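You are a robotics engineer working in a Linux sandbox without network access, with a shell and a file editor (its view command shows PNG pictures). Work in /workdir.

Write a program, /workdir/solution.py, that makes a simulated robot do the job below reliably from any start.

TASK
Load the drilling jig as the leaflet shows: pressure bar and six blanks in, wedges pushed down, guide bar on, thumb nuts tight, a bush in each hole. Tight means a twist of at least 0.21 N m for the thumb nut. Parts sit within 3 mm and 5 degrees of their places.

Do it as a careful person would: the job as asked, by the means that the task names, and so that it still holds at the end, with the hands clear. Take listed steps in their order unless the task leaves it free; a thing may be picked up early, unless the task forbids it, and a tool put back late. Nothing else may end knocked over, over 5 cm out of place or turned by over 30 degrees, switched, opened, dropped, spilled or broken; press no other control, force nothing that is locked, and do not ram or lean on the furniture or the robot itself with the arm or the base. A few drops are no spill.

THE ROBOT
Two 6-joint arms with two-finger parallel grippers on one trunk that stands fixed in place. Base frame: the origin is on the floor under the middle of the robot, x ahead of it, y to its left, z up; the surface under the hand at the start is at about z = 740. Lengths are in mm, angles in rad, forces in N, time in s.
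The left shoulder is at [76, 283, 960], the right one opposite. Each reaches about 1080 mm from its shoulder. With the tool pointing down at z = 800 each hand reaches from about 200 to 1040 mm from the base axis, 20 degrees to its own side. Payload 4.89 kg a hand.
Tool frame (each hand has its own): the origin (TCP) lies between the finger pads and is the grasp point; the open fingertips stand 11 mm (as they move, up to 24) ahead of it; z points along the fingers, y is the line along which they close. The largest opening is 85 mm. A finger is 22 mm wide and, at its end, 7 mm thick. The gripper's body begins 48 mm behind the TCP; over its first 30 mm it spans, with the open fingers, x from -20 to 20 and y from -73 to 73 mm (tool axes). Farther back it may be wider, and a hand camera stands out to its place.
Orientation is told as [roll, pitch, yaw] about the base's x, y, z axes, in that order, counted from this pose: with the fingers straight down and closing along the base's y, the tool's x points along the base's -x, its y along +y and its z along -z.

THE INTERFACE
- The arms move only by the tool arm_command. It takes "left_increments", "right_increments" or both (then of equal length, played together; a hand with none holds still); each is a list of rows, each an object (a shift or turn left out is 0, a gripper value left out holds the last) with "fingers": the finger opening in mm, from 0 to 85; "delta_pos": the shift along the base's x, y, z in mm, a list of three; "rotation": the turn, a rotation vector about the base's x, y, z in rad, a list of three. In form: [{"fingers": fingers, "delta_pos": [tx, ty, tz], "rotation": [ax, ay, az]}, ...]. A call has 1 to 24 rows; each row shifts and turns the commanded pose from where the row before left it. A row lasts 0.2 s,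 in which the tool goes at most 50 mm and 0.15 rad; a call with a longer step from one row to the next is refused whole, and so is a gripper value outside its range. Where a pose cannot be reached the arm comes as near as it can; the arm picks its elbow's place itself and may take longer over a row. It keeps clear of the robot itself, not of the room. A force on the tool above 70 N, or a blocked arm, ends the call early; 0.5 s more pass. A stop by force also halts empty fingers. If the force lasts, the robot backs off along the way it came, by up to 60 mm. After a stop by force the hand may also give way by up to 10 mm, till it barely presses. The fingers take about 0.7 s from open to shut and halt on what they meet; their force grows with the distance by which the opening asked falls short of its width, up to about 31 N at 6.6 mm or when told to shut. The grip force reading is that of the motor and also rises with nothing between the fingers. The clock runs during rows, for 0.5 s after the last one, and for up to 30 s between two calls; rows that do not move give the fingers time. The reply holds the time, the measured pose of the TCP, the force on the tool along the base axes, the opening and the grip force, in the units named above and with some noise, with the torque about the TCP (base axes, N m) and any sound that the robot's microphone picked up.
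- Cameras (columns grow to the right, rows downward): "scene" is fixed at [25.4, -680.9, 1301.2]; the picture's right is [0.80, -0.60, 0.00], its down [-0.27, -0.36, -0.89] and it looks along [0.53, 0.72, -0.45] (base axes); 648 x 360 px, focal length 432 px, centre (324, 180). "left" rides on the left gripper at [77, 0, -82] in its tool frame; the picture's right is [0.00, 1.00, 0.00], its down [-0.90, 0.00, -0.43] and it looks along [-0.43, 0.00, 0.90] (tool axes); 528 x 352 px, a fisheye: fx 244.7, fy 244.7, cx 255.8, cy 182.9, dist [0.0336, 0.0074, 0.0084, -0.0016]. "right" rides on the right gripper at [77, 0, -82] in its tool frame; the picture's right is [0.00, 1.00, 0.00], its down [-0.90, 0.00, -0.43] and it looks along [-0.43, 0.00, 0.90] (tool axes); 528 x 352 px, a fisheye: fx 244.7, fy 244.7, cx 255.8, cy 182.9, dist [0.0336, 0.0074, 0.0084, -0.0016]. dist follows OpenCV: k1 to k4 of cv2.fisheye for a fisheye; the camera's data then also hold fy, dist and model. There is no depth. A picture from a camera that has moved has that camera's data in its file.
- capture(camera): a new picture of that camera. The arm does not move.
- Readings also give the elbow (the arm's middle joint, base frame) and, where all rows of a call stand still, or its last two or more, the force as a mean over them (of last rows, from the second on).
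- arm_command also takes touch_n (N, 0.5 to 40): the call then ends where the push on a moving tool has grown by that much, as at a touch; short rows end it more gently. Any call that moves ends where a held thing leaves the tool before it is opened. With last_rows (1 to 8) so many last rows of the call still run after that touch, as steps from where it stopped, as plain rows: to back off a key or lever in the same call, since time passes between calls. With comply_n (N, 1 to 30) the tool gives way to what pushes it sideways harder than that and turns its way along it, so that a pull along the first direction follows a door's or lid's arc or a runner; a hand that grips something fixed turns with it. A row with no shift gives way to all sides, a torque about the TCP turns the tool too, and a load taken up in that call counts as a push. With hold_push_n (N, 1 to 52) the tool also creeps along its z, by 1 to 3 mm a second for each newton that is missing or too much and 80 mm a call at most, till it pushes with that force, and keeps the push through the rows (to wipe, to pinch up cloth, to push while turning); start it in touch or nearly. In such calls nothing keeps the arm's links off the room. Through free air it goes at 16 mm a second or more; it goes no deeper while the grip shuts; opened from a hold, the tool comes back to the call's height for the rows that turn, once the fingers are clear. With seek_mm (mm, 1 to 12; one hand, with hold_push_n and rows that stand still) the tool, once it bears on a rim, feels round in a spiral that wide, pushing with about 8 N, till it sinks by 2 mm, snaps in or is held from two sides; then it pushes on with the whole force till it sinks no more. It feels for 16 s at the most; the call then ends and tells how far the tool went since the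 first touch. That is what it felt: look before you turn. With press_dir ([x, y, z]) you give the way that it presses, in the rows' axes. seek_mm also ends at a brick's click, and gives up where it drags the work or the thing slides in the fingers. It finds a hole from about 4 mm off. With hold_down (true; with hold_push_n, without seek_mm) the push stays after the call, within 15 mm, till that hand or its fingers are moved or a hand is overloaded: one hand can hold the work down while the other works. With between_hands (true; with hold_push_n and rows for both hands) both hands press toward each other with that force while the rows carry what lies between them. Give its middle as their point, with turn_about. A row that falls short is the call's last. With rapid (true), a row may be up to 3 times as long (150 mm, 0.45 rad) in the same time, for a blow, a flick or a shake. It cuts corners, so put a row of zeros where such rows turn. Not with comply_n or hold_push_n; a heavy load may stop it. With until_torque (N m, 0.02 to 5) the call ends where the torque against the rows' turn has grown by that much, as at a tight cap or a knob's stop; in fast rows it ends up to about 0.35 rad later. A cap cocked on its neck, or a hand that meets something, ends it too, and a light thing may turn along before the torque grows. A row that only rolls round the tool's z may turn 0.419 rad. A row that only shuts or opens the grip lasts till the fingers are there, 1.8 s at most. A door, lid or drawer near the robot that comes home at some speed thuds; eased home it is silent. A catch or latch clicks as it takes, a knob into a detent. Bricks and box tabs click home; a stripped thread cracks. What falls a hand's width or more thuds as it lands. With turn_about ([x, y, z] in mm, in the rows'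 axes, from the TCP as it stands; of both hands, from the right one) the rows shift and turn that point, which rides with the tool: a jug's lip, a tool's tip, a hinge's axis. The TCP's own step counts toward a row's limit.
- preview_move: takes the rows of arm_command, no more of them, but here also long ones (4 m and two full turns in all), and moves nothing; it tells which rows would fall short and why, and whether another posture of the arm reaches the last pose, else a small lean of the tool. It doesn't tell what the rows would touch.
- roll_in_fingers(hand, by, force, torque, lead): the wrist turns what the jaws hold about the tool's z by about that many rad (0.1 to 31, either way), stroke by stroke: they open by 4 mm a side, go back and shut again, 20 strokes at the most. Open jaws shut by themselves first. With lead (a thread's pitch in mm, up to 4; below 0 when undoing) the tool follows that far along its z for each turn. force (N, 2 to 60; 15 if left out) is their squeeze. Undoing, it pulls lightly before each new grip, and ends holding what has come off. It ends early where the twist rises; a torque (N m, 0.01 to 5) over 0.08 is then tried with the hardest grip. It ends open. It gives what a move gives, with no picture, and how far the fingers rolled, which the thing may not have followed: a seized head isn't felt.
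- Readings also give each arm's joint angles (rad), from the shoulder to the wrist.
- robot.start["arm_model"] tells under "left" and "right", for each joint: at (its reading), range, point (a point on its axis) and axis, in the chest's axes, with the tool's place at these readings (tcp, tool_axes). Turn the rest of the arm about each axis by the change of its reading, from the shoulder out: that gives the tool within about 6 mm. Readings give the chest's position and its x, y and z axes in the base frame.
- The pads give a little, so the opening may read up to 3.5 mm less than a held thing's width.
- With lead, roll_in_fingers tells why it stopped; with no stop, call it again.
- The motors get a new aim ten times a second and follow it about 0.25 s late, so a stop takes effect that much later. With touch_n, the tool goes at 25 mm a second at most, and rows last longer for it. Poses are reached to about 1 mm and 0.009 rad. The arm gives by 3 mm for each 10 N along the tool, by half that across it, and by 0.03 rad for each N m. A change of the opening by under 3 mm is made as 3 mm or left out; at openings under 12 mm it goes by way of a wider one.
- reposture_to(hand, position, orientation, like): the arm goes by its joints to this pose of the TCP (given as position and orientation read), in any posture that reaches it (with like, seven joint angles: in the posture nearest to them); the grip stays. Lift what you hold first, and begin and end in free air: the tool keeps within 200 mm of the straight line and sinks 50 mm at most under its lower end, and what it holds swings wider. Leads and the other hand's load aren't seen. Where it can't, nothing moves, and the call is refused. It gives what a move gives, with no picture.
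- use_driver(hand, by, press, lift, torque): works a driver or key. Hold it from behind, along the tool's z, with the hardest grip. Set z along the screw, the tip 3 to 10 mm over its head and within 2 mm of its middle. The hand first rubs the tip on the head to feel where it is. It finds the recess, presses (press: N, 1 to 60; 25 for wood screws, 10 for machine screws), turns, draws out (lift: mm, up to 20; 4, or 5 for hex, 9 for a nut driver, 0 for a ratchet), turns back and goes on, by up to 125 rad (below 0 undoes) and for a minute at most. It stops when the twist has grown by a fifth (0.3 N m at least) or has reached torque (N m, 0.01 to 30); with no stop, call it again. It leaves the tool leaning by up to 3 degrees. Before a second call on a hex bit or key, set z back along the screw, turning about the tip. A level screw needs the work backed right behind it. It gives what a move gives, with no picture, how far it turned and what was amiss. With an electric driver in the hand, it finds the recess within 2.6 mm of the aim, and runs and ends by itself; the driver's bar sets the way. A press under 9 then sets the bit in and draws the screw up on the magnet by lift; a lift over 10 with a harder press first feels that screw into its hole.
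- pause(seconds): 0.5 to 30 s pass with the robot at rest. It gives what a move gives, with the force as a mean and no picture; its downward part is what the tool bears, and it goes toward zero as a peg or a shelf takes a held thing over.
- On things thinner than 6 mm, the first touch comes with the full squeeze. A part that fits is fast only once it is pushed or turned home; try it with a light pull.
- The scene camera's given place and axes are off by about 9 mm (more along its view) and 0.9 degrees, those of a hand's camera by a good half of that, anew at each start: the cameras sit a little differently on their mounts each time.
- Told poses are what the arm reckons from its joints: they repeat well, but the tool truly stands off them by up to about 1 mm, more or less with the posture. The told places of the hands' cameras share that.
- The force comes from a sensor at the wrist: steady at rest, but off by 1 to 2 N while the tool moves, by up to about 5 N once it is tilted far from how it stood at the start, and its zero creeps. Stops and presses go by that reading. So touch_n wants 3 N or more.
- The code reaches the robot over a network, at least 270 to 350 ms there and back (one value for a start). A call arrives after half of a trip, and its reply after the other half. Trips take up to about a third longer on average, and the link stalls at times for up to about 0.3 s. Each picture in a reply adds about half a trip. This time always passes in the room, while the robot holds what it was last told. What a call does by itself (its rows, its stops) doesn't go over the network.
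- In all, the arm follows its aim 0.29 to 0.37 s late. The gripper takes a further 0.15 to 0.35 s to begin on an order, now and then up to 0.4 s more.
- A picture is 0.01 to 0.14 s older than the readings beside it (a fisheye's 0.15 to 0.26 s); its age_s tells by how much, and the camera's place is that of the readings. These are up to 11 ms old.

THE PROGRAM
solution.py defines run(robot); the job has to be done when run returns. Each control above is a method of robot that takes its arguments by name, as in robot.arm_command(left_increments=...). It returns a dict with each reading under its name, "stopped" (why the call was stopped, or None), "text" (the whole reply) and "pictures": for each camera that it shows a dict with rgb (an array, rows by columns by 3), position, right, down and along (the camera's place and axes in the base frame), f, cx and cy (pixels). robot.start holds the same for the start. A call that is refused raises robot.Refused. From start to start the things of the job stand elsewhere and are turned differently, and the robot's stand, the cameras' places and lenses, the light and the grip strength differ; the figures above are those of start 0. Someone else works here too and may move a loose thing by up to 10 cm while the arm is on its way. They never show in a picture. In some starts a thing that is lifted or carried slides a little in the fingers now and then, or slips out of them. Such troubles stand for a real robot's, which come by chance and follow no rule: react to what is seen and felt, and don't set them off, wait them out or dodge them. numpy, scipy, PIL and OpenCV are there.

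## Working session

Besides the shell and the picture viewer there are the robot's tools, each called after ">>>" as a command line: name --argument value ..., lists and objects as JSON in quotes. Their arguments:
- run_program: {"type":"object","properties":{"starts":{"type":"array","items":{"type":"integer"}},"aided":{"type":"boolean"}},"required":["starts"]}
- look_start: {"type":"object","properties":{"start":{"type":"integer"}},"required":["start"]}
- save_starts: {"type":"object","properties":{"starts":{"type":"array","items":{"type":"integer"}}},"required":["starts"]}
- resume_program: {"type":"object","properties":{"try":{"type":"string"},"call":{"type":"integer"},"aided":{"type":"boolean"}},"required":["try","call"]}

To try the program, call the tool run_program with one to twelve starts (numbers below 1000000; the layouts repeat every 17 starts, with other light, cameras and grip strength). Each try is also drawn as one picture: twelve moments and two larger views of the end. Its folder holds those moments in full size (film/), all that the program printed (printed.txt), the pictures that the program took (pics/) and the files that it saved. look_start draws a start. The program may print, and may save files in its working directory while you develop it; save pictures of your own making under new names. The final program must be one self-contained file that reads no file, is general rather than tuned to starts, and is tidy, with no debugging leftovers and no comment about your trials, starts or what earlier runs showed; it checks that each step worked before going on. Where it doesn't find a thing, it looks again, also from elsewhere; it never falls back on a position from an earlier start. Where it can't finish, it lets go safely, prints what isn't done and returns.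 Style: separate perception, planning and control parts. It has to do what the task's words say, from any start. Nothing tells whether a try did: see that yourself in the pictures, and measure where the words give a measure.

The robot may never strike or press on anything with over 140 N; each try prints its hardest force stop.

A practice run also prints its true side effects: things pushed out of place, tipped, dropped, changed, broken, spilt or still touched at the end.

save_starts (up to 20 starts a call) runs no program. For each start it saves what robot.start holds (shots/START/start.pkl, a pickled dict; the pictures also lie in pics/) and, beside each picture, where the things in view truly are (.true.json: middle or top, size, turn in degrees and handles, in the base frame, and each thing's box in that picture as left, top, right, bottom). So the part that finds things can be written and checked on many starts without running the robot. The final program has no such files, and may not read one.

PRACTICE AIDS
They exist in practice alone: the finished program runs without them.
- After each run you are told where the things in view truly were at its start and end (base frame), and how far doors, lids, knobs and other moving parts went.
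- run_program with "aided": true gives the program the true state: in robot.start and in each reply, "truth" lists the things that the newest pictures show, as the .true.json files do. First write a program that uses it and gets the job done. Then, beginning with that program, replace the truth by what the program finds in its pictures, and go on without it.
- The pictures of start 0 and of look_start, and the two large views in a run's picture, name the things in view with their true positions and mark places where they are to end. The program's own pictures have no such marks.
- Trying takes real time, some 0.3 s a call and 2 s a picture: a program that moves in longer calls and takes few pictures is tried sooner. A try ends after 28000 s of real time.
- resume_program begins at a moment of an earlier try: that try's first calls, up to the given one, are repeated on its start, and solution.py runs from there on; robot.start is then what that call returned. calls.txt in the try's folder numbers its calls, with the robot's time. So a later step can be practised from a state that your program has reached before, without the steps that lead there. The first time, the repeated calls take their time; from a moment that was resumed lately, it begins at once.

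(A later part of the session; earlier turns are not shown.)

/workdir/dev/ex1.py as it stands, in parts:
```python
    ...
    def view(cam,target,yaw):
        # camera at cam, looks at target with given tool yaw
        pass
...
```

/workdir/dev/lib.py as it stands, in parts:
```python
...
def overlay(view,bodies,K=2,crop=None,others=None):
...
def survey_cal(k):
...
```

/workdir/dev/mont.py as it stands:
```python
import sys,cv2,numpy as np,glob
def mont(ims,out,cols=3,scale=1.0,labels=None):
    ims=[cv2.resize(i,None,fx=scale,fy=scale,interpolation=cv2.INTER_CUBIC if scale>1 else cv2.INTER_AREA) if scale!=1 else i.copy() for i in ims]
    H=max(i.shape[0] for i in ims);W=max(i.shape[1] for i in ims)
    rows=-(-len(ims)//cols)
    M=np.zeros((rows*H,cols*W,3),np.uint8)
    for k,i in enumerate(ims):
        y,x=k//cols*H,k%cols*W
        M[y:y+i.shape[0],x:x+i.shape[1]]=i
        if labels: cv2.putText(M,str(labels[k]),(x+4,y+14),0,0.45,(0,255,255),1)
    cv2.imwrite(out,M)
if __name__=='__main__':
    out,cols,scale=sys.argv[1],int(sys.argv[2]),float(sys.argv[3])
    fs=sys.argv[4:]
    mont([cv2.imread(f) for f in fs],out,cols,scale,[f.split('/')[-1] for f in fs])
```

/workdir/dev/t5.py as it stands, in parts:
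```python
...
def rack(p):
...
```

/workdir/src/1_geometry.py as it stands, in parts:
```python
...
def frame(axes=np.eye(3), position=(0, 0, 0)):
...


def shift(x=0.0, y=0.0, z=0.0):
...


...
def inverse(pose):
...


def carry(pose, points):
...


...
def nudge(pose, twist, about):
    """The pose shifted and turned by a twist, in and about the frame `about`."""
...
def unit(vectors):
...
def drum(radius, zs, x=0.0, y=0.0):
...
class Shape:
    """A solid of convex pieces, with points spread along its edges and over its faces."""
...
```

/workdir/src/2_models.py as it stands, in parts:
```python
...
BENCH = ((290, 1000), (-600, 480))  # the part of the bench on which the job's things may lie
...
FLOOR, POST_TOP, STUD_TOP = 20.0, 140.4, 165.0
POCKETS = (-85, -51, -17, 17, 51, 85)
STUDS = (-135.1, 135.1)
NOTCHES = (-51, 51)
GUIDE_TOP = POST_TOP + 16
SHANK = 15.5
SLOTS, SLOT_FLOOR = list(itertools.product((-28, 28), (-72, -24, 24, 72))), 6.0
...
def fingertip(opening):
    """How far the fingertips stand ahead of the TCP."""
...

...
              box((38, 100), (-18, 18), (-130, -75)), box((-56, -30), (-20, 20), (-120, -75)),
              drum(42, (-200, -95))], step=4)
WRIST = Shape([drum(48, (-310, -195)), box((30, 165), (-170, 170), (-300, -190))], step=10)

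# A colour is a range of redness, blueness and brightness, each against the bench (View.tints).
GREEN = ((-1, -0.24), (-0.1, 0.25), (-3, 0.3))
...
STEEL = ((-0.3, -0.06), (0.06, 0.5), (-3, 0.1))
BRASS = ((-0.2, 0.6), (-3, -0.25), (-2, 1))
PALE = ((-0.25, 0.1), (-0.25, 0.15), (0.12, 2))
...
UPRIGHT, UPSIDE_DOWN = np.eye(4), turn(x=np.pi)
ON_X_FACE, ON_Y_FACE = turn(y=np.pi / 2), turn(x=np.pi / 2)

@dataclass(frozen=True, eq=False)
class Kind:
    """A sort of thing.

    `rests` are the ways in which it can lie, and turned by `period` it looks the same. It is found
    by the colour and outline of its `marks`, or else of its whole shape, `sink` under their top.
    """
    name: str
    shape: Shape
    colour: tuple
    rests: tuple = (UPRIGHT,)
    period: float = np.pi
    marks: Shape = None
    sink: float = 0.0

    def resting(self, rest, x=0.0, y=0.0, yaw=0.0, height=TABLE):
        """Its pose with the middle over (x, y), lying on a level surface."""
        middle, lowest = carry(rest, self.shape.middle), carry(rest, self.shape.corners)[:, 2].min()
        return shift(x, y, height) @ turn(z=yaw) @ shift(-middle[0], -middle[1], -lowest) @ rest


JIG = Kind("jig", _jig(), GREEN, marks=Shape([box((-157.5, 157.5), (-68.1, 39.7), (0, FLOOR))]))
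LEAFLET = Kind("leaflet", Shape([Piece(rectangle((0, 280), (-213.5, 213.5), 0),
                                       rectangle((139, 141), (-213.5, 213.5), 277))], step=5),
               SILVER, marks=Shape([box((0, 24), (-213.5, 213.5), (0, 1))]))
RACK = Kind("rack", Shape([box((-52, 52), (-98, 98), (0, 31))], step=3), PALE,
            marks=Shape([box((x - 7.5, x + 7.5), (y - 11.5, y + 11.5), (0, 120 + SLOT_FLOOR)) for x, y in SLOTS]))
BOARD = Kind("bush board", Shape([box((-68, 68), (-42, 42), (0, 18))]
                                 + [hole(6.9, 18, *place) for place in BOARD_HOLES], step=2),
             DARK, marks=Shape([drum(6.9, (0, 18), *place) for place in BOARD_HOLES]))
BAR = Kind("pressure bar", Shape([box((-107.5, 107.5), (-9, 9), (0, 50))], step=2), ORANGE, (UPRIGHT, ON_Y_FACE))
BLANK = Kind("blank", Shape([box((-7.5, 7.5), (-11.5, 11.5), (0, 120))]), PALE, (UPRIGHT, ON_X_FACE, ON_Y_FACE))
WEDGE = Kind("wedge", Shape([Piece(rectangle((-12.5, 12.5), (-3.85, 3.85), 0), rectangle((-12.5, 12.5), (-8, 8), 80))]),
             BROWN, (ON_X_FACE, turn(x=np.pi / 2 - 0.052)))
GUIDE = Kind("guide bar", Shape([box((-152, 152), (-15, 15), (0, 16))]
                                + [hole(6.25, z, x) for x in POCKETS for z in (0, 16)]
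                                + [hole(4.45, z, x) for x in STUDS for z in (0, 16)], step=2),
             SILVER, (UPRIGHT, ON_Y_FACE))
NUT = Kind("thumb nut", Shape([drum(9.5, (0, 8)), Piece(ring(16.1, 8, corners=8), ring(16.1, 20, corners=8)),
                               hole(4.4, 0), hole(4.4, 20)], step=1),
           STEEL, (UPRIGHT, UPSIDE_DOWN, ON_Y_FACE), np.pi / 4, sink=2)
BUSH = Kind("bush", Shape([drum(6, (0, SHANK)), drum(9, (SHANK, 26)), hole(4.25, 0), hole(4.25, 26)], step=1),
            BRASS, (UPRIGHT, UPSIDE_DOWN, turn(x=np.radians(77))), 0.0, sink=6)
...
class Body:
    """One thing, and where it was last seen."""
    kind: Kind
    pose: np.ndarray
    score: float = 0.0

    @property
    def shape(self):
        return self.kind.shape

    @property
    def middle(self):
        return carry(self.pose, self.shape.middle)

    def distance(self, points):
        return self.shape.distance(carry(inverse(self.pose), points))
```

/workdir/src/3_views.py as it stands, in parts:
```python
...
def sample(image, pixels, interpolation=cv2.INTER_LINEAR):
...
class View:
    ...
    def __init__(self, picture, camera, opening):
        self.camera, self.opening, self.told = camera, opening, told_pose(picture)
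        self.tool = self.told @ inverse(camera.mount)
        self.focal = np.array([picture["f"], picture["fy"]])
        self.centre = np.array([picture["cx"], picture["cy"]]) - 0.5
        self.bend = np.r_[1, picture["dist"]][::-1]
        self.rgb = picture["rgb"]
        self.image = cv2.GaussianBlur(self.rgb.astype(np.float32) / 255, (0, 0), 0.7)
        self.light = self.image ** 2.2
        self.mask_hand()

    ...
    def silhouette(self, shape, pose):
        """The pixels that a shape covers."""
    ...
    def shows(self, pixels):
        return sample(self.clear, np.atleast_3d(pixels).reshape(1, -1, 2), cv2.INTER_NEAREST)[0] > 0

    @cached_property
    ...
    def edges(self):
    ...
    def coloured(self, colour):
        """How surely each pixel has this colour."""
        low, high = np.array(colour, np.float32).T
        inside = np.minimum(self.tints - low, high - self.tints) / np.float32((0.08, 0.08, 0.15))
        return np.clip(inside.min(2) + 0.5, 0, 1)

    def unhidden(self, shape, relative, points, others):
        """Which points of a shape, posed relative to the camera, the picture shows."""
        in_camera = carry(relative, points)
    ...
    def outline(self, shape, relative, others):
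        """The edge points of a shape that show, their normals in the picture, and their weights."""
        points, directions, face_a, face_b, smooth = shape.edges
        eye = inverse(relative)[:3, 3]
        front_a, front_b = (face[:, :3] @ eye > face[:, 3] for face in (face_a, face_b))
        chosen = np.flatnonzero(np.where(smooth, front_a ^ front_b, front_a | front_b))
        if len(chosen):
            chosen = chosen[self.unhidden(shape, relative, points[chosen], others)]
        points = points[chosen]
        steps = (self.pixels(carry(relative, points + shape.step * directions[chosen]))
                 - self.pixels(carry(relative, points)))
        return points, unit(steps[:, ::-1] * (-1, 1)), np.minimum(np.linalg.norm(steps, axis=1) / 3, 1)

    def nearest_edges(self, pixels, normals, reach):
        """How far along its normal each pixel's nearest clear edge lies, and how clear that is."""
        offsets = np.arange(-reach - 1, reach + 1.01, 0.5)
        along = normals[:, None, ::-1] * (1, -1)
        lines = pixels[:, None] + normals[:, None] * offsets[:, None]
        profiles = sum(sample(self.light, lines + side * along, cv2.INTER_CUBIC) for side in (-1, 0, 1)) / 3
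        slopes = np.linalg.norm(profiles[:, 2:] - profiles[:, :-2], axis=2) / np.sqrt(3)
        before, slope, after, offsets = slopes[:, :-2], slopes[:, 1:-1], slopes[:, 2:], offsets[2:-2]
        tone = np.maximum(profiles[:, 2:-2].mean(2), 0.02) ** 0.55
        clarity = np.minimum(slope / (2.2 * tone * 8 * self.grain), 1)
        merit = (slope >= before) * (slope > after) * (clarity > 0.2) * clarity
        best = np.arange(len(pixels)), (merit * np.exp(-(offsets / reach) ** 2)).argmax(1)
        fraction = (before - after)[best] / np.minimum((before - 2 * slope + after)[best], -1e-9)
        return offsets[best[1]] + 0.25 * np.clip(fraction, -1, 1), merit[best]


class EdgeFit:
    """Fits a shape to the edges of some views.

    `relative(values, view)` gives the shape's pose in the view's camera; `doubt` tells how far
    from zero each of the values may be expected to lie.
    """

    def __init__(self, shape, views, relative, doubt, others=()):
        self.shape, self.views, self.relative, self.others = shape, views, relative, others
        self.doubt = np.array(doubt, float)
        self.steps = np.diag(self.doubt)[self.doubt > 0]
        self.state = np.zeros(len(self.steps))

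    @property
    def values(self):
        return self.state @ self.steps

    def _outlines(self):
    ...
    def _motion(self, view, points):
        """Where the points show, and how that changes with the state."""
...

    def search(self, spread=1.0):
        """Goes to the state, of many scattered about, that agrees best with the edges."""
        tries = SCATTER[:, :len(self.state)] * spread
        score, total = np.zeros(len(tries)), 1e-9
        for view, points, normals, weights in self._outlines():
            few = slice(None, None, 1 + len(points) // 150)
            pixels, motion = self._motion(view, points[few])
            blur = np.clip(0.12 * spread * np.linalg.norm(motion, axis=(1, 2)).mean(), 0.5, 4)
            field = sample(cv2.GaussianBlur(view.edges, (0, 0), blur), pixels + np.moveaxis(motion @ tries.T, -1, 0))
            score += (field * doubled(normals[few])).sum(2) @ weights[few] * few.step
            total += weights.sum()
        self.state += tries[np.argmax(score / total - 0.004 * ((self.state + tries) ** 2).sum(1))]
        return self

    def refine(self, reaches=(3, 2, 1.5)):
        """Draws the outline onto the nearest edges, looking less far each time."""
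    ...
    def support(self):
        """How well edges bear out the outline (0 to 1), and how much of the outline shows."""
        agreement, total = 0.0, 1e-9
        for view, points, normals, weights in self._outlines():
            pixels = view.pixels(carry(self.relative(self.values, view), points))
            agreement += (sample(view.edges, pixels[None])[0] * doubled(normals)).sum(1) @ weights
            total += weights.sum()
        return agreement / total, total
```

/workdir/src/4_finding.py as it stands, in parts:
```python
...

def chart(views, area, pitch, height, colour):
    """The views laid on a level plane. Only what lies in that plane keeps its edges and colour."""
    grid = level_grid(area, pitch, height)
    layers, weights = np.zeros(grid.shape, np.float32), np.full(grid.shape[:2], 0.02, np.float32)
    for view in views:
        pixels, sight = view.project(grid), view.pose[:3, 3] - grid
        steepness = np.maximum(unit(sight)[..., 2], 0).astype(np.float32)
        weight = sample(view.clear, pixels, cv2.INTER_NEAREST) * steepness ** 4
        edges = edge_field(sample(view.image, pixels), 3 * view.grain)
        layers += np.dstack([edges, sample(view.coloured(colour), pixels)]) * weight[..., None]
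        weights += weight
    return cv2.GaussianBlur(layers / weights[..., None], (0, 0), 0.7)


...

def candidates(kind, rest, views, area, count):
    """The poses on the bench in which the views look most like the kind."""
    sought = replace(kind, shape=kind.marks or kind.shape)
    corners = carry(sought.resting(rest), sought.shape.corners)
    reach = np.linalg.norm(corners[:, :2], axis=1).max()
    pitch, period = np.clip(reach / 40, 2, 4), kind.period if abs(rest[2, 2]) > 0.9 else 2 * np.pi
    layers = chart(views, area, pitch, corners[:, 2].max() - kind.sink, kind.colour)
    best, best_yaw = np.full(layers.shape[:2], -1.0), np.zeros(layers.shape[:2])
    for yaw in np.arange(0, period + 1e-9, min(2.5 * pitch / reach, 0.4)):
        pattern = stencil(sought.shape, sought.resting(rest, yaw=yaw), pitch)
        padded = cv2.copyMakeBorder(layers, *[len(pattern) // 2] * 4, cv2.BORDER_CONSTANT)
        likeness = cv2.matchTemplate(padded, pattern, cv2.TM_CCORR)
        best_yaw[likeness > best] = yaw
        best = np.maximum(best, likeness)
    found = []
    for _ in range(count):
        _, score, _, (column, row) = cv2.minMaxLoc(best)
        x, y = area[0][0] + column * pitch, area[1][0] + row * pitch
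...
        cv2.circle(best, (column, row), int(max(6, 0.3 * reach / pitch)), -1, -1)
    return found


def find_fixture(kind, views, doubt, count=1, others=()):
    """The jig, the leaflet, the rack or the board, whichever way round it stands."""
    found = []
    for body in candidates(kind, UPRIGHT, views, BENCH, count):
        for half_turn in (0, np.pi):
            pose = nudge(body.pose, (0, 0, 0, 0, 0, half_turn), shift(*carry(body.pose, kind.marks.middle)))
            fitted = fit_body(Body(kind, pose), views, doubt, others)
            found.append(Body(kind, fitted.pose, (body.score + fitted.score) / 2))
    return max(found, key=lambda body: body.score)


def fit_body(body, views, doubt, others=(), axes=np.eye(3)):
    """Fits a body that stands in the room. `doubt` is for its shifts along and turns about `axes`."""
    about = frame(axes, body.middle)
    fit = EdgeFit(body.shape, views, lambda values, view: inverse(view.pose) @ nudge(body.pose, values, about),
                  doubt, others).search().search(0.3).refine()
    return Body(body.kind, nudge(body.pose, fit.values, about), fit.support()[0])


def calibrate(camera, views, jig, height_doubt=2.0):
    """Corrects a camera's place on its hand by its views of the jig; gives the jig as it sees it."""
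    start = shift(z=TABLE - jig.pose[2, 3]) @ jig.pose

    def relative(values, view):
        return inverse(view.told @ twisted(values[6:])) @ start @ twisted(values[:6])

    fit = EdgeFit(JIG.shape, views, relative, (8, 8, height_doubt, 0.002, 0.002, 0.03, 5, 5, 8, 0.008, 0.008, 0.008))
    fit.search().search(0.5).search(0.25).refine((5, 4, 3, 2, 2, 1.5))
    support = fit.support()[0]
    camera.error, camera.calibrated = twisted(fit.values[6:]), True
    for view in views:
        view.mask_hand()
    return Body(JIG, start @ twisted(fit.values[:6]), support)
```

```bash
cd /workdir; python3 - <<'E'
s=open('src/2_models.py').read()
a=s.index('PALM = Shape'); b=s.index('# A colour is')
s=s[:a]+'''PALM = Shape([box((-20, 20), (-73, 73), (-100, -70)), box((-22, 22), (-42, 42), (-105, -70)),
              box((38, 100), (-18, 18), (-130, -75)), box((-56, -30), (-20, 20), (-120, -75)),
              drum(42, (-200, -95)), drum(48, (-310, -195))], step=4)
WRIST = Shape([box((40, 160), (-190, 190), (-55, 55))], step=10)

'''+s[b:]
s=s.replace('''    score: float = 0.0

    @property
    def shape''','''    score: float = 0.0

    @property
    def upright(self):
        return self.pose[2, 2] > 0.95

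    @property
    def shape''')
s+='''

@dataclass(frozen=True, eq=False)
class Seat:
    """Where a part goes, in the jig's frame.

    It is brought to `entry` above that, and counts as put in once it is `slack` above it or less.
    """
    kind: Kind
    x: float
    y: float
    z: float
    entry: float
    slack: float = 3.0

    def pose(self, jig):
        return jig.pose @ shift(self.x, self.y, self.z)


BAR_SEAT = Seat(BAR, 0, -23.5, FLOOR, 62, slack=6)
BLANK_SEATS = [Seat(BLANK, x, -1.2, FLOOR, 72, slack=6) for x in POCKETS[::-1]]
WEDGE_SEATS = [Seat(WEDGE, x, -36.3, FLOOR + 6, 56, slack=20) for x in NOTCHES[::-1]]
GUIDE_SEAT = Seat(GUIDE, 0, 0, POST_TOP, 37)
NUT_SEATS = [Seat(NUT, x, 0, GUIDE_TOP, 22, slack=10) for x in STUDS]
BUSH_SEATS = [Seat(BUSH, x, 0, GUIDE_TOP - SHANK, 28) for x in POCKETS]
SEATS = [BAR_SEAT, *BLANK_SEATS, *WEDGE_SEATS, GUIDE_SEAT, *NUT_SEATS, *BUSH_SEATS]
'''
open('src/2_models.py','w').write(s)

s=open('src/4_finding.py').read()
s+='''

def fit_held(part, held, view, others):
    """Fits a part between the pads, which let it slide and swing but not yaw or roll."""
    pads = shift(z=fingertip(view.opening) - 8)
    fit = EdgeFit(part.shape, [view], lambda values, view: inverse(view.pose) @ view.tool @ nudge(held, values, pads),
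                  (1.5, 0.3, 2.0, 0.006, 0.025, 0.006), others).search(1.5).search(0.4).refine()
    return nudge(held, fit.values, pads), fit.support()[0]


def flat_doubt(kind, pose, shift_doubt):
    """The doubt of a thing on a level surface: it may be shifted, and turned if that shows."""
    shows_turn = kind.period > 0 or abs(pose[2, 2]) < 0.9
    return shift_doubt, shift_doubt, 0, 0, 0, shows_turn * min(shift_doubt / kind.shape.radius, 0.25)


def overlaps(body, others):
    """Whether the middle of the body lies in one of the others, or the middle of one in it."""
    return any(min(other.distance(body.middle[None])[0], body.distance(other.middle[None])[0]) < 1 for other in others)


def find_lying(kind, views, area, count, others):
    """Up to `count` parts of a kind that lie on the bench in any of their ways, the surest first."""
    seen = []
    for rest in kind.rests:
        for body in candidates(kind, rest, views, area, count + 2):
            if body.score > 0.25 and not overlaps(body, others):
                fitted = fit_body(body, views, flat_doubt(kind, body.pose, 3), others)
                seen.append(Body(kind, fitted.pose, (body.score + 2 * fitted.score) / 3))
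    found = []
    for body in sorted(seen, key=lambda body: -body.score):
        if body.score > 0.36 and not overlaps(body, found):
            found.append(body)
    return found[:count]


def find_racked(rack, views, others):
    """The blanks and wedges that stand in the rack's slots."""
    def standing(kind, x, y, neighbours):
        body = Body(kind, rack.pose @ shift(x, y, SLOT_FLOOR))
        return fit_body(body, views, (0.7, 0.7, 0, 0, 0, 0.01), [rack, *neighbours, *others])

    found = []
    for _ in range(2):
        found = [max((standing(kind, *slot, found[:i] + found[i + 1:]) for kind in (BLANK, WEDGE)),
                     key=lambda body: body.score) for i, slot in enumerate(SLOTS)]
    return [body for body in found if body.score > 0.25]
'''
s=s.replace('''            found.append(Body(kind, fitted.pose, (body.score + fitted.score) / 2))
    return max''','''            found.append(Body(kind, fitted.pose, (body.score + 2 * fitted.score) / 3))
    return max''')
s=s.replace('''        found.append(Body(kind, sought.resting(rest, x, y, best_yaw[row, column]), score))
        cv2.circle(best, (column, row), int(max(6, 0.3 * reach / pitch)), -1, -1)
''','''        found.append(Body(kind, sought.resting(rest, x, y, best_yaw[row, column]), score))
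        covered = (column, row) + 1.6 * (carry(found[-1].pose, sought.shape.corners)[:, :2] - (x, y)) / pitch
        cv2.fillConvexPoly(best, cv2.convexHull(np.rint(covered).astype(np.int32)), -1)
''')
open('src/4_finding.py','w').write(s)
E
cat > /tmp/a.py <<'E'
exec(open('/workdir/dev/lib.py').read())
cv2.setNumThreads(1)
for k in range(int(sys.argv[1]),17,2):
    V,jig,T=survey_cal(k); t=time.process_time(); B=[jig]; s=f'{k:2}'
    for kind,n in((LEAFLET,4),(RACK,1),(BOARD,1)):
        B.append(find_fixture(kind,V,(4,4,0,0,0,.03),n,B)); s+=f' {B[-1].score:.2f}'
    R=find_racked(B[2],V,[jig]); s+=' '+' '.join(f'{b.kind.name[0]}{b.score*100:.0f}' for b in R); B+=R
    for kind,n in((BAR,1),(GUIDE,1),(NUT,2),(BUSH,6),(BLANK,0),(WEDGE,0)):
        F=find_lying(kind,V,BENCH,n+1,B); s+=f' |{kind.name[:2]} '+' '.join(f'{b.score*100:.0f}'+('' if b.upright else 'L' if b.pose[2,2]>-.9 else 'D') for b in F); B+=F[:n]
    print(s,round(time.process_time()-t),'s')
    pickle.dump([(b.kind.name,b.pose,b.score) for b in B],open(f'dev/cal/b{k}.pkl','wb'))
E
export OMP_NUM_THREADS=1 OPENBLAS_NUM_THREADS=1; python3 /tmp/a.py 0 > /tmp/o0 & python3 /tmp/a.py 1 >/tmp/o1; wait; cat /tmp/o0 /tmp/o1
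```

```text
 0 0.64 0.58 0.75 b52 b49 b52 b49 w61 w53 b58 b53 |pr 77 50L |gu 83 41L |th 68 59 |bu 62 61 61 59 58 57 |bl 62L |we 52L 33 s
 2 0.71 0.55 0.69 b60 b51 w50 w52 b50 b58 b58 b51 |pr 78 58L |gu 80 44L |th 63 60 |bu 67 63 61 59 53 51 |bl 71L |we 51L 30 s
 4 0.65 0.52 0.70 b60 b53 b48 b46 w55 w50 b50 b51 |pr 77 49L |gu 80 41L |th 67 67 |bu 65 64 55 51 50 47 |bl 64L |we 50L 31 s
 6 0.66 0.52 0.68 b54 b46 b44 b38 w50 w47 b49 b40 |pr 77 49L |gu 78 40L |th 66 59 |bu 64 64 61 57 48 46 |bl 63L |we 52L 34 s
 8 0.59 0.52 0.73 b54 b53 w52 w53 b55 b52 b49 b59 |pr 78 50 |gu 84 40L |th 68 64 |bu 66 65 64 64 62 42L |bl 61L |we  30 s
10 0.64 0.55 0.69 b50 b50 w48 w52 b42 b49 b49 b52 |pr 78 49 |gu 83 40L |th 66 65 |bu 58 54 52 49 49 |bl 63L |we 51L 33 s
12 0.68 0.53 0.70 b60 b53 b53 b50 w55 w51 b53 b44 |pr 78 45L |gu 87 41L |th 68 57 |bu 62 60 54 54 51 50 |bl 65L |we  34 s
14 0.61 0.55 0.69 b51 b51 b50 b52 w49 w50 b51 b55 |pr 75 51 |gu 79 42L |th 65 63 |bu 64 62 61 54 53 49 |bl 66L |we 51L 34 s
16 0.64 0.49 0.72 b48 b53 b52 b45 w53 w45 b49 b46 |pr 78 46 |gu 82 39L |th 69 62 |bu 61 59 59 57 55 53 |bl 58L |we  36 s
 1 0.68 0.55 0.67 b55 b56 w57 w58 b44 b50 b55 b46 |pr 80 54L |gu 85 42L |th 67 67 |bu 65 60 58 54 53 39L |bl 68L |we 51L 34 s
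 3 0.59 0.54 0.72 b58 b58 w51 w52 b52 b53 b57 b63 |pr 81 49L |gu 80 40L |th 65 59 |bu 66 65 64 61 53 48 |bl 62L |we 62L 27 s
 5 0.63 0.51 0.68 b41 b48 w49 w51 b42 b43 b45 b56 |pr 75 50 |gu 74 42L |th 66 59 |bu 67 59 59 50 48 48 |bl 66L |we 54L 33 s
 7 0.62 0.55 0.69 b46 b46 b48 b41 w55 w52 b48 b49 |pr 75 49 |gu 83 40L |th 61 56 |bu 59 58 55 50 47 46 |bl 61L |we 52L 34 s
 9 0.64 0.53 0.70 b48 b48 b44 b43 w55 w53 b52 b45 |pr 78 52L |gu 87 42L |th 62 59 |bu 66 65 65 62 56 54 |bl 64L |we 45L 32 s
11 0.62 0.59 0.69 b49 b48 b46 b42 w52 w51 b51 b53 |pr 80 54L |gu 81 44L |th 67 67 |bu 68 66 65 64 60 51 |bl 62L |we  35 s
13 0.65 0.56 0.67 b47 b52 w49 w51 b46 b50 b48 b43 |pr 76 47L |gu 79 40L |th 63 63 |bu 63 59 51 49 47 39 |bl 60L |we 59L 34 s
15 0.64 0.52 0.68 b55 b46 b45 b45 w54 w49 b53 b47 |pr 75 48L |gu 88 39L |th 58 58 |bu 64 62 61 54 53 50 |bl 63L |we 52L 36 s
```

```bash
cd /workdir; cat >> dev/lib.py <<'E'
KINDS={k.name:k for k in(JIG,LEAFLET,RACK,BOARD,BAR,BLANK,WEDGE,GUIDE,NUT,BUSH)}
def bodies_of(k): return [Body(KINDS[n],p,s) for n,p,s in pickle.load(open(f'/workdir/dev/cal/b{k}.pkl','rb'))]
E
cat > /tmp/a.py <<'E'
exec(open('/workdir/dev/lib.py').read())
ims=[]
for k,(x,y) in((1,(803,-253)),(8,(552,-36)),(10,(697,-85))):
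    V,jig,T=survey_cal(k); B=[b for b in bodies_of(k) if np.hypot(*(b.middle[:2]-(x,y)))>15]
    for rest in BUSH.rests:
        c=candidates(BUSH,rest,V,((x-20,x+20),(y-20,y+20)),1)[0]; f=fit_body(c,V,flat_doubt(BUSH,c.pose,3),B)
        print(k,round(c.score,2),round(f.score,2),c.middle,f.middle,f.pose[:3,2],overlaps(c,B))
    for v in V[:4]+V[5:7]: ims.append(overlay(v,[f],8,(f.middle,18),B))
mont(ims,'v/a.png',6,1)
E
python3 /tmp/a.py
```

```text
1 0.3 0.14 [ 793.   -255.    753.01] [ 794.57 -254.54  753.01] [0. 0. 1.] False
1 0.3 0.2 [ 793.   -255.    753.01] [ 796.96 -254.38  753.01] [ 0. -0. -1.] False
1 0.45 0.36 [ 799.   -257.    748.72] [ 800.81 -256.78  748.72] [-0.83  0.51  0.22] False
8 0.29 0.12 [548.   -38.   753.01] [547.95 -42.48 753.01] [0. 0. 1.] False
8 0.29 0.16 [548.   -38.   753.01] [547.06 -38.59 753.01] [ 0. -0. -1.] False
8 0.53 0.36 [552.   -38.   748.72] [552.76 -37.95 748.72] [-0.97 -0.03  0.22] False
10 0.11 0.11 [701.   -91.   753.01] [698.96 -92.39 753.01] [0. 0. 1.] False
10 0.11 0.11 [701.   -91.   753.01] [698.36 -87.49 753.01] [ 0. -0. -1.] False
10 0.22 0.22 [705.   -87.   748.72] [703.37 -91.5  748.72] [-0.97 -0.01  0.22] False
```

View /workdir/v/a.png

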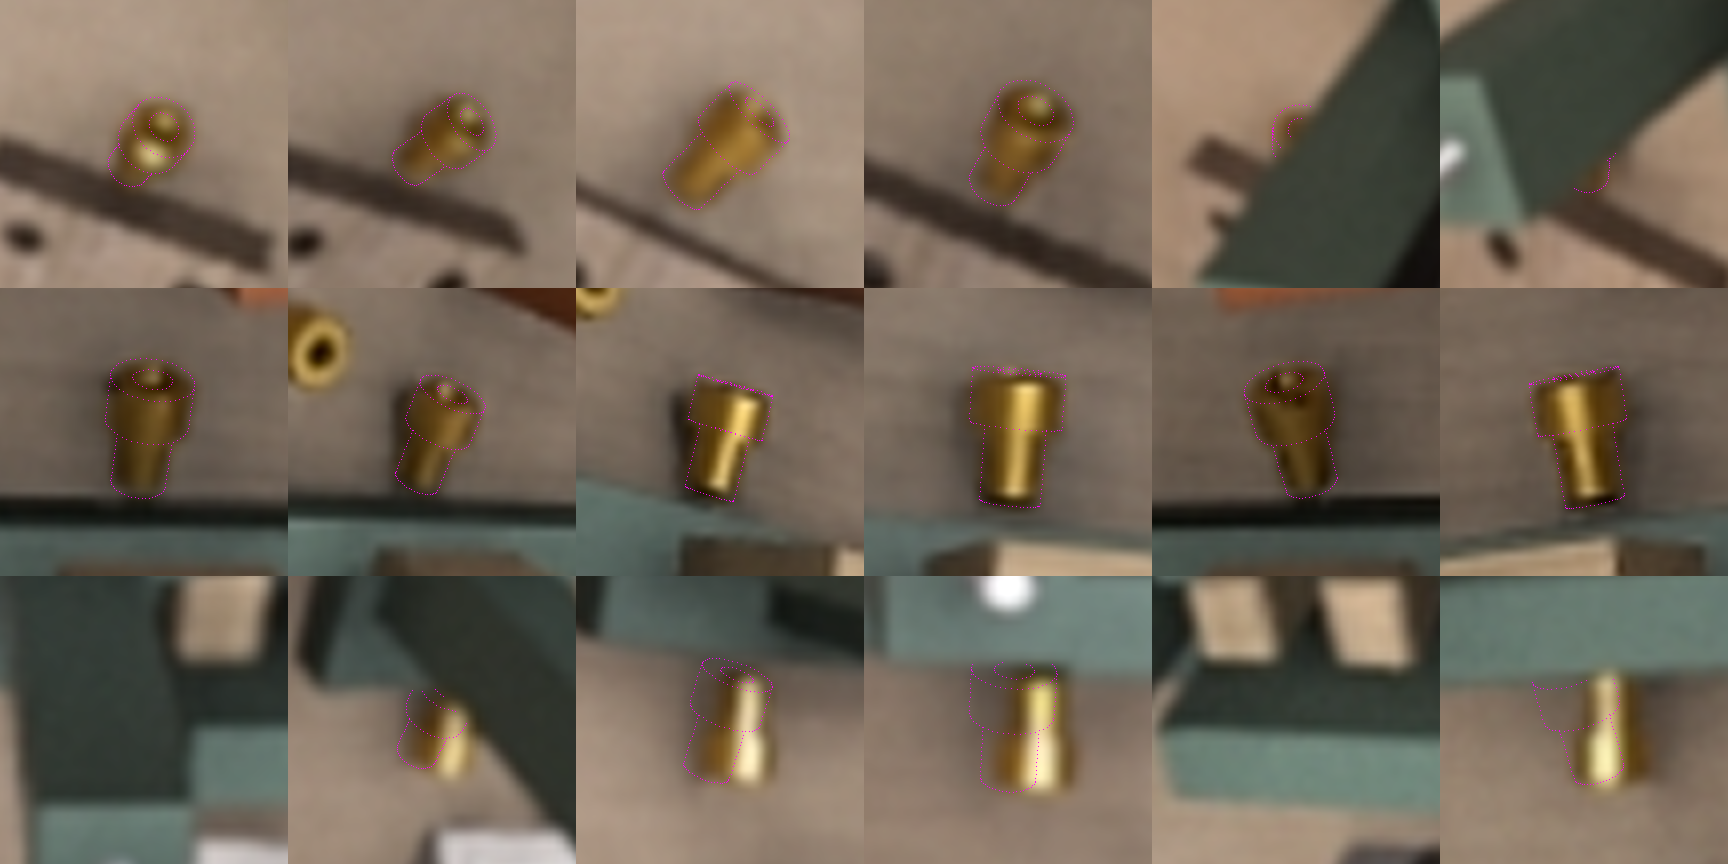

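```bash
cd /workdir; python3 - <<'E'
s=open('src/3_views.py').read()
s=s.replace('''    def nearest_edges(''','''    def surface(self, shape, relative, others):
        """Some points of a shape's faces that show, more of them where these face the camera."""
        points, normals = shape.skin
        facing = (unit(inverse(relative)[:3, 3] - points) * normals).sum(1)
        points = points[facing > np.linspace(0.1, 1, 7)[np.arange(len(points)) % 7]]
        points = points[::1 + len(points) // 120]
        return points[self.unhidden(shape, relative, points, others)]

    def nearest_edges(''')
s=s.replace('''    """Fits a shape to the edges of some views.

    `relative(values, view)` gives the shape's pose in the view's camera; `doubt` tells how far
    from zero each of the values may be expected to lie.
    """

    def __init__(self, shape, views, relative, doubt, others=()):
        self.shape, self.views, self.relative, self.others = shape, views, relative, others
''','''    """Fits a thing to the edges of some views.

    `relative(values, view)` gives its pose in the view's camera; `doubt` tells how far from zero
    each of the values may be expected to lie; `others` are the bodies that may hide it.
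    """

    def __init__(self, kind, views, relative, doubt, others=()):
        self.kind, self.shape, self.views, self.relative, self.others = kind, kind.shape, views, relative, others
''')
s=s.replace('''    def search(self, spread=1.0):
        """Goes to the state, of many scattered about, that agrees best with the edges."""''','''    def _colour_shares(self, tries):
        """How much of the surface has the thing's colour, for each of these changes of the state."""
        shares = [np.zeros((len(tries), 1))]
        for view in self.views:
            points = view.surface(self.shape, self.relative(self.values, view), self.others)
            if len(points):
                pixels, motion = self._motion(view, points)
                shares.append(sample(view.coloured(self.kind.colour), pixels + np.moveaxis(motion @ tries.T, -1, 0)))
        return np.hstack(shares).mean(1)

    def search(self, spread=1.0):
        """Goes to the state, of many scattered about, that agrees best with edges and colour."""''')
s=s.replace('''        self.state += tries[np.argmax(score / total - 0.004 * ((self.state + tries) ** 2).sum(1))]
''','''        score /= total
        if self.kind.plain:
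            score += 0.6 * self._colour_shares(tries)
        self.state += tries[np.argmax(score - 0.004 * ((self.state + tries) ** 2).sum(1))]
''')
s=s.replace('''        """How well edges bear out the outline (0 to 1), and how much of the outline shows."""
        agreement, total = 0.0, 1e-9''','''        """How well the views bear out the fit, from 0 to 1."""
        agreement, total = 0.0, 2.0''').replace('''        return agreement / total, total
''','''        share = self._colour_shares(np.zeros((1, len(self.state))))[0] if self.kind.plain else 1
        return float(agreement / total * min(0.3 + 1.4 * share, 1))
''')
s=s.replace('''        """How surely each pixel has this colour."""
        low, high = np.array(colour, np.float32).T
        inside = np.minimum(self.tints - low, high - self.tints) / np.float32((0.08, 0.08, 0.15))
        return np.clip(inside.min(2) + 0.5, 0, 1)
''','''        """How surely each pixel has this colour."""
        if colour not in self.colours:
            low, high = np.array(colour, np.float32).T
            inside = np.minimum(self.tints - low, high - self.tints) / np.float32((0.08, 0.08, 0.15))
            self.colours[colour] = np.clip(inside.min(2) + 0.5, 0, 1)
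        return self.colours[colour]
''').replace('''        self.light = self.image ** 2.2
''','''        self.light, self.colours = self.image ** 2.2, {}
''').replace('''        return sample(self.clear, np.atleast_3d(pixels).reshape(1, -1, 2), cv2.INTER_NEAREST)[0] > 0
''','''        columns, rows = np.clip(np.rint(pixels), 0, np.array(self.clear.shape[::-1]) - 1).astype(int).T
        return self.clear[rows, columns] > 0
''')
s=s.replace('''        if len(chosen):
            chosen = chosen[self.unhidden(shape, relative, points[chosen], others)]
''','''        chosen = chosen[self.unhidden(shape, relative, points[chosen], others)]
''')
open('src/3_views.py','w').write(s)

s=open('src/2_models.py').read()
s=s.replace('''    by the colour and outline of its `marks`, or else of its whole shape, `sink` under their top.
''','''    by the colour and outline of its `marks`, or else of its whole shape, `sink` under their top.
    A `plain` one has that colour on all sides.
''').replace('''    sink: float = 0.0
''','''    sink: float = 0.0
    plain: bool = False
''').replace("ORANGE, (UPRIGHT, ON_Y_FACE))","ORANGE, (UPRIGHT, ON_Y_FACE),\n           plain=True)").replace("SILVER, (UPRIGHT, ON_Y_FACE))","SILVER, (UPRIGHT, ON_Y_FACE), plain=True)").replace("sink=2)","sink=2, plain=True)").replace("sink=6)","sink=6, plain=True)")
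s=s.replace("BRASS = ((-0.2, 0.6), (-3, -0.25), (-2, 1))","BRASS = ((-0.25, 0.6), (-3, -0.18), (-2, 1))")
open('src/2_models.py','w').write(s)

s=open('src/4_finding.py').read()
s=s.replace('''def chart(views, area, pitch, height, colour):
    """The views laid on a level plane. Only what lies in that plane keeps its edges and colour."""''','''def chart(views, area, pitch, height, colour, known):
    """The views, less the known bodies, laid on a level plane. What lies in it stays sharp."""''')
s=s.replace('''        weight = sample(view.clear, pixels, cv2.INTER_NEAREST) * steepness ** 4
''','''        unknown = np.prod([view.clear] + [1 - view.silhouette(body.shape, body.pose) for body in known], 0, np.uint8)
        weight = sample(unknown, pixels, cv2.INTER_NEAREST) * steepness ** 4
''').replace("def candidates(kind, rest, views, area, count):","def candidates(kind, rest, views, area, count, known):").replace("kind.sink, kind.colour)","kind.sink, kind.colour, known)").replace("views, BENCH, count):","views, BENCH, count, others):").replace("views, area, count + 2):","views, area, count + 2, others):")
s=s.replace("EdgeFit(body.shape,","EdgeFit(body.kind,").replace("EdgeFit(JIG.shape,","EdgeFit(JIG,").replace("EdgeFit(part.shape,","EdgeFit(part.kind,").replace("support()[0]","support()")
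s=s.replace('''            if body.score > 0.25 and not overlaps(body, others):
                fitted = fit_body(body, views, flat_doubt(kind, body.pose, 3), others)
                seen.append(Body(kind, fitted.pose, (body.score + 2 * fitted.score) / 3))
''','''            if body.score > 0.2 and not overlaps(body, others):
                for start in [body] if abs(rest[2, 2]) > 0.9 else [body, body.reversed()]:
                    fitted = fit_body(start, views, flat_doubt(kind, body.pose, 2.5), others)
                    seen.append(Body(kind, fitted.pose, (body.score + 2 * fitted.score) / 3))
''').replace("body.score > 0.36 and","body.score > 0.3 and")
s=s.replace('''        for half_turn in (0, np.pi):
            pose = nudge(body.pose, (0, 0, 0, 0, 0, half_turn), shift(*carry(body.pose, kind.marks.middle)))
            fitted = fit_body(Body(kind, pose), views, doubt, others)
''','''        for start in (body, body.reversed()):
            fitted = fit_body(start, views, doubt, others)
''')
open('src/4_finding.py','w').write(s)
s=open('src/2_models.py').read()
s=s.replace('''    def distance(self, points):
        return self.shape.distance''','''    def reversed(self):
        """The same thing, turned the other way round on the spot."""
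        pivot = carry(self.pose, (self.kind.marks or self.shape).middle)
        return Body(self.kind, nudge(self.pose, (0, 0, 0, 0, 0, np.pi), shift(*pivot)))

    def distance(self, points):
        return self.shape.distance''')
open('src/2_models.py','w').write(s)
E
cat > /tmp/a.py <<'E'
exec(open('/workdir/dev/lib.py').read())
cv2.setNumThreads(1)
for k in map(int,sys.argv[1:]):
    V,jig,T=survey_cal(k); t=time.process_time(); B=[jig]; s=f'{k:2}'
    for kind,n in((LEAFLET,3),(RACK,1),(BOARD,1)):
        B.append(find_fixture(kind,V,(4,4,0,0,0,.03),n,B)); s+=f' {B[-1].score:.2f}'
    R=find_racked(B[2],V,[jig]); s+=' '+' '.join(f'{b.kind.name[0]}{b.score*100:.0f}' for b in R); B+=R
    for kind,n in((BAR,1),(GUIDE,1),(NUT,2),(BUSH,6)):
        F=find_lying(kind,V,BENCH,n+1,B); s+=f' |{kind.name[:2]} '+' '.join(f'{b.score*100:.0f}'+('' if b.upright else f'L{b.middle[:2].round()}{b.pose[:2,2].round(1)}' if b.pose[2,2]>-.9 else 'D') for b in F); B+=F[:n]
    print(s,round(time.process_time()-t),'s')
    pickle.dump([(b.kind.name,b.pose,b.score) for b in B],open(f'dev/cal/b{k}.pkl','wb'))
E
export OMP_NUM_THREADS=1 OPENBLAS_NUM_THREADS=1; python3 /tmp/a.py 10 8 13 > /tmp/o0 & python3 /tmp/a.py 1 5 6 >/tmp/o1; wait; cat /tmp/o0 /tmp/o1
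```

```text
10 0.65 0.55 0.69 b49 b49 w47 w51 b41 b49 b49 b52 |pr 78 41L[555.   9.][1. 0.] |gu 83 |th 64 64 |bu 61 55 53 51 50 30 s
 8 0.60 0.52 0.74 b54 b52 w51 w52 b54 b52 b49 b58 |pr 78 33L[483.  71.][-1.  -0.1] |gu 85 |th 67 63 |bu 66 64 64 64 63 43L[553. -38.][-1. -0.] 32D 28 s
13 0.65 0.56 0.67 b47 b52 w49 w51 b46 b49 b48 b42 |pr 75 |gu 81 |th 63 62 |bu 62 59 52 51 47 42 31L[551. 401.][-1. -0.] 29 s
 1 0.68 0.55 0.67 b54 b56 w57 w57 b43 b50 b54 b46 |pr 80 |gu 85 |th 66 66 |bu 64 61 58 54 53 43L[ 801. -257.][-0.8  0.5] 30 s
 5 0.63 0.51 0.68 b41 b48 w48 w51 b42 b42 b45 b56 |pr 75 |gu 75 |th 66 50 |bu 67 59 58 51 50 48 30 s
 6 0.66 0.52 0.68 b53 b46 b43 b38 w50 w47 b49 b40 |pr 77 42L[606. -35.][ 1.  -0.2] |gu 79 |th 66 58 |bu 63 63 61 57 48 47 31D 31 s
```

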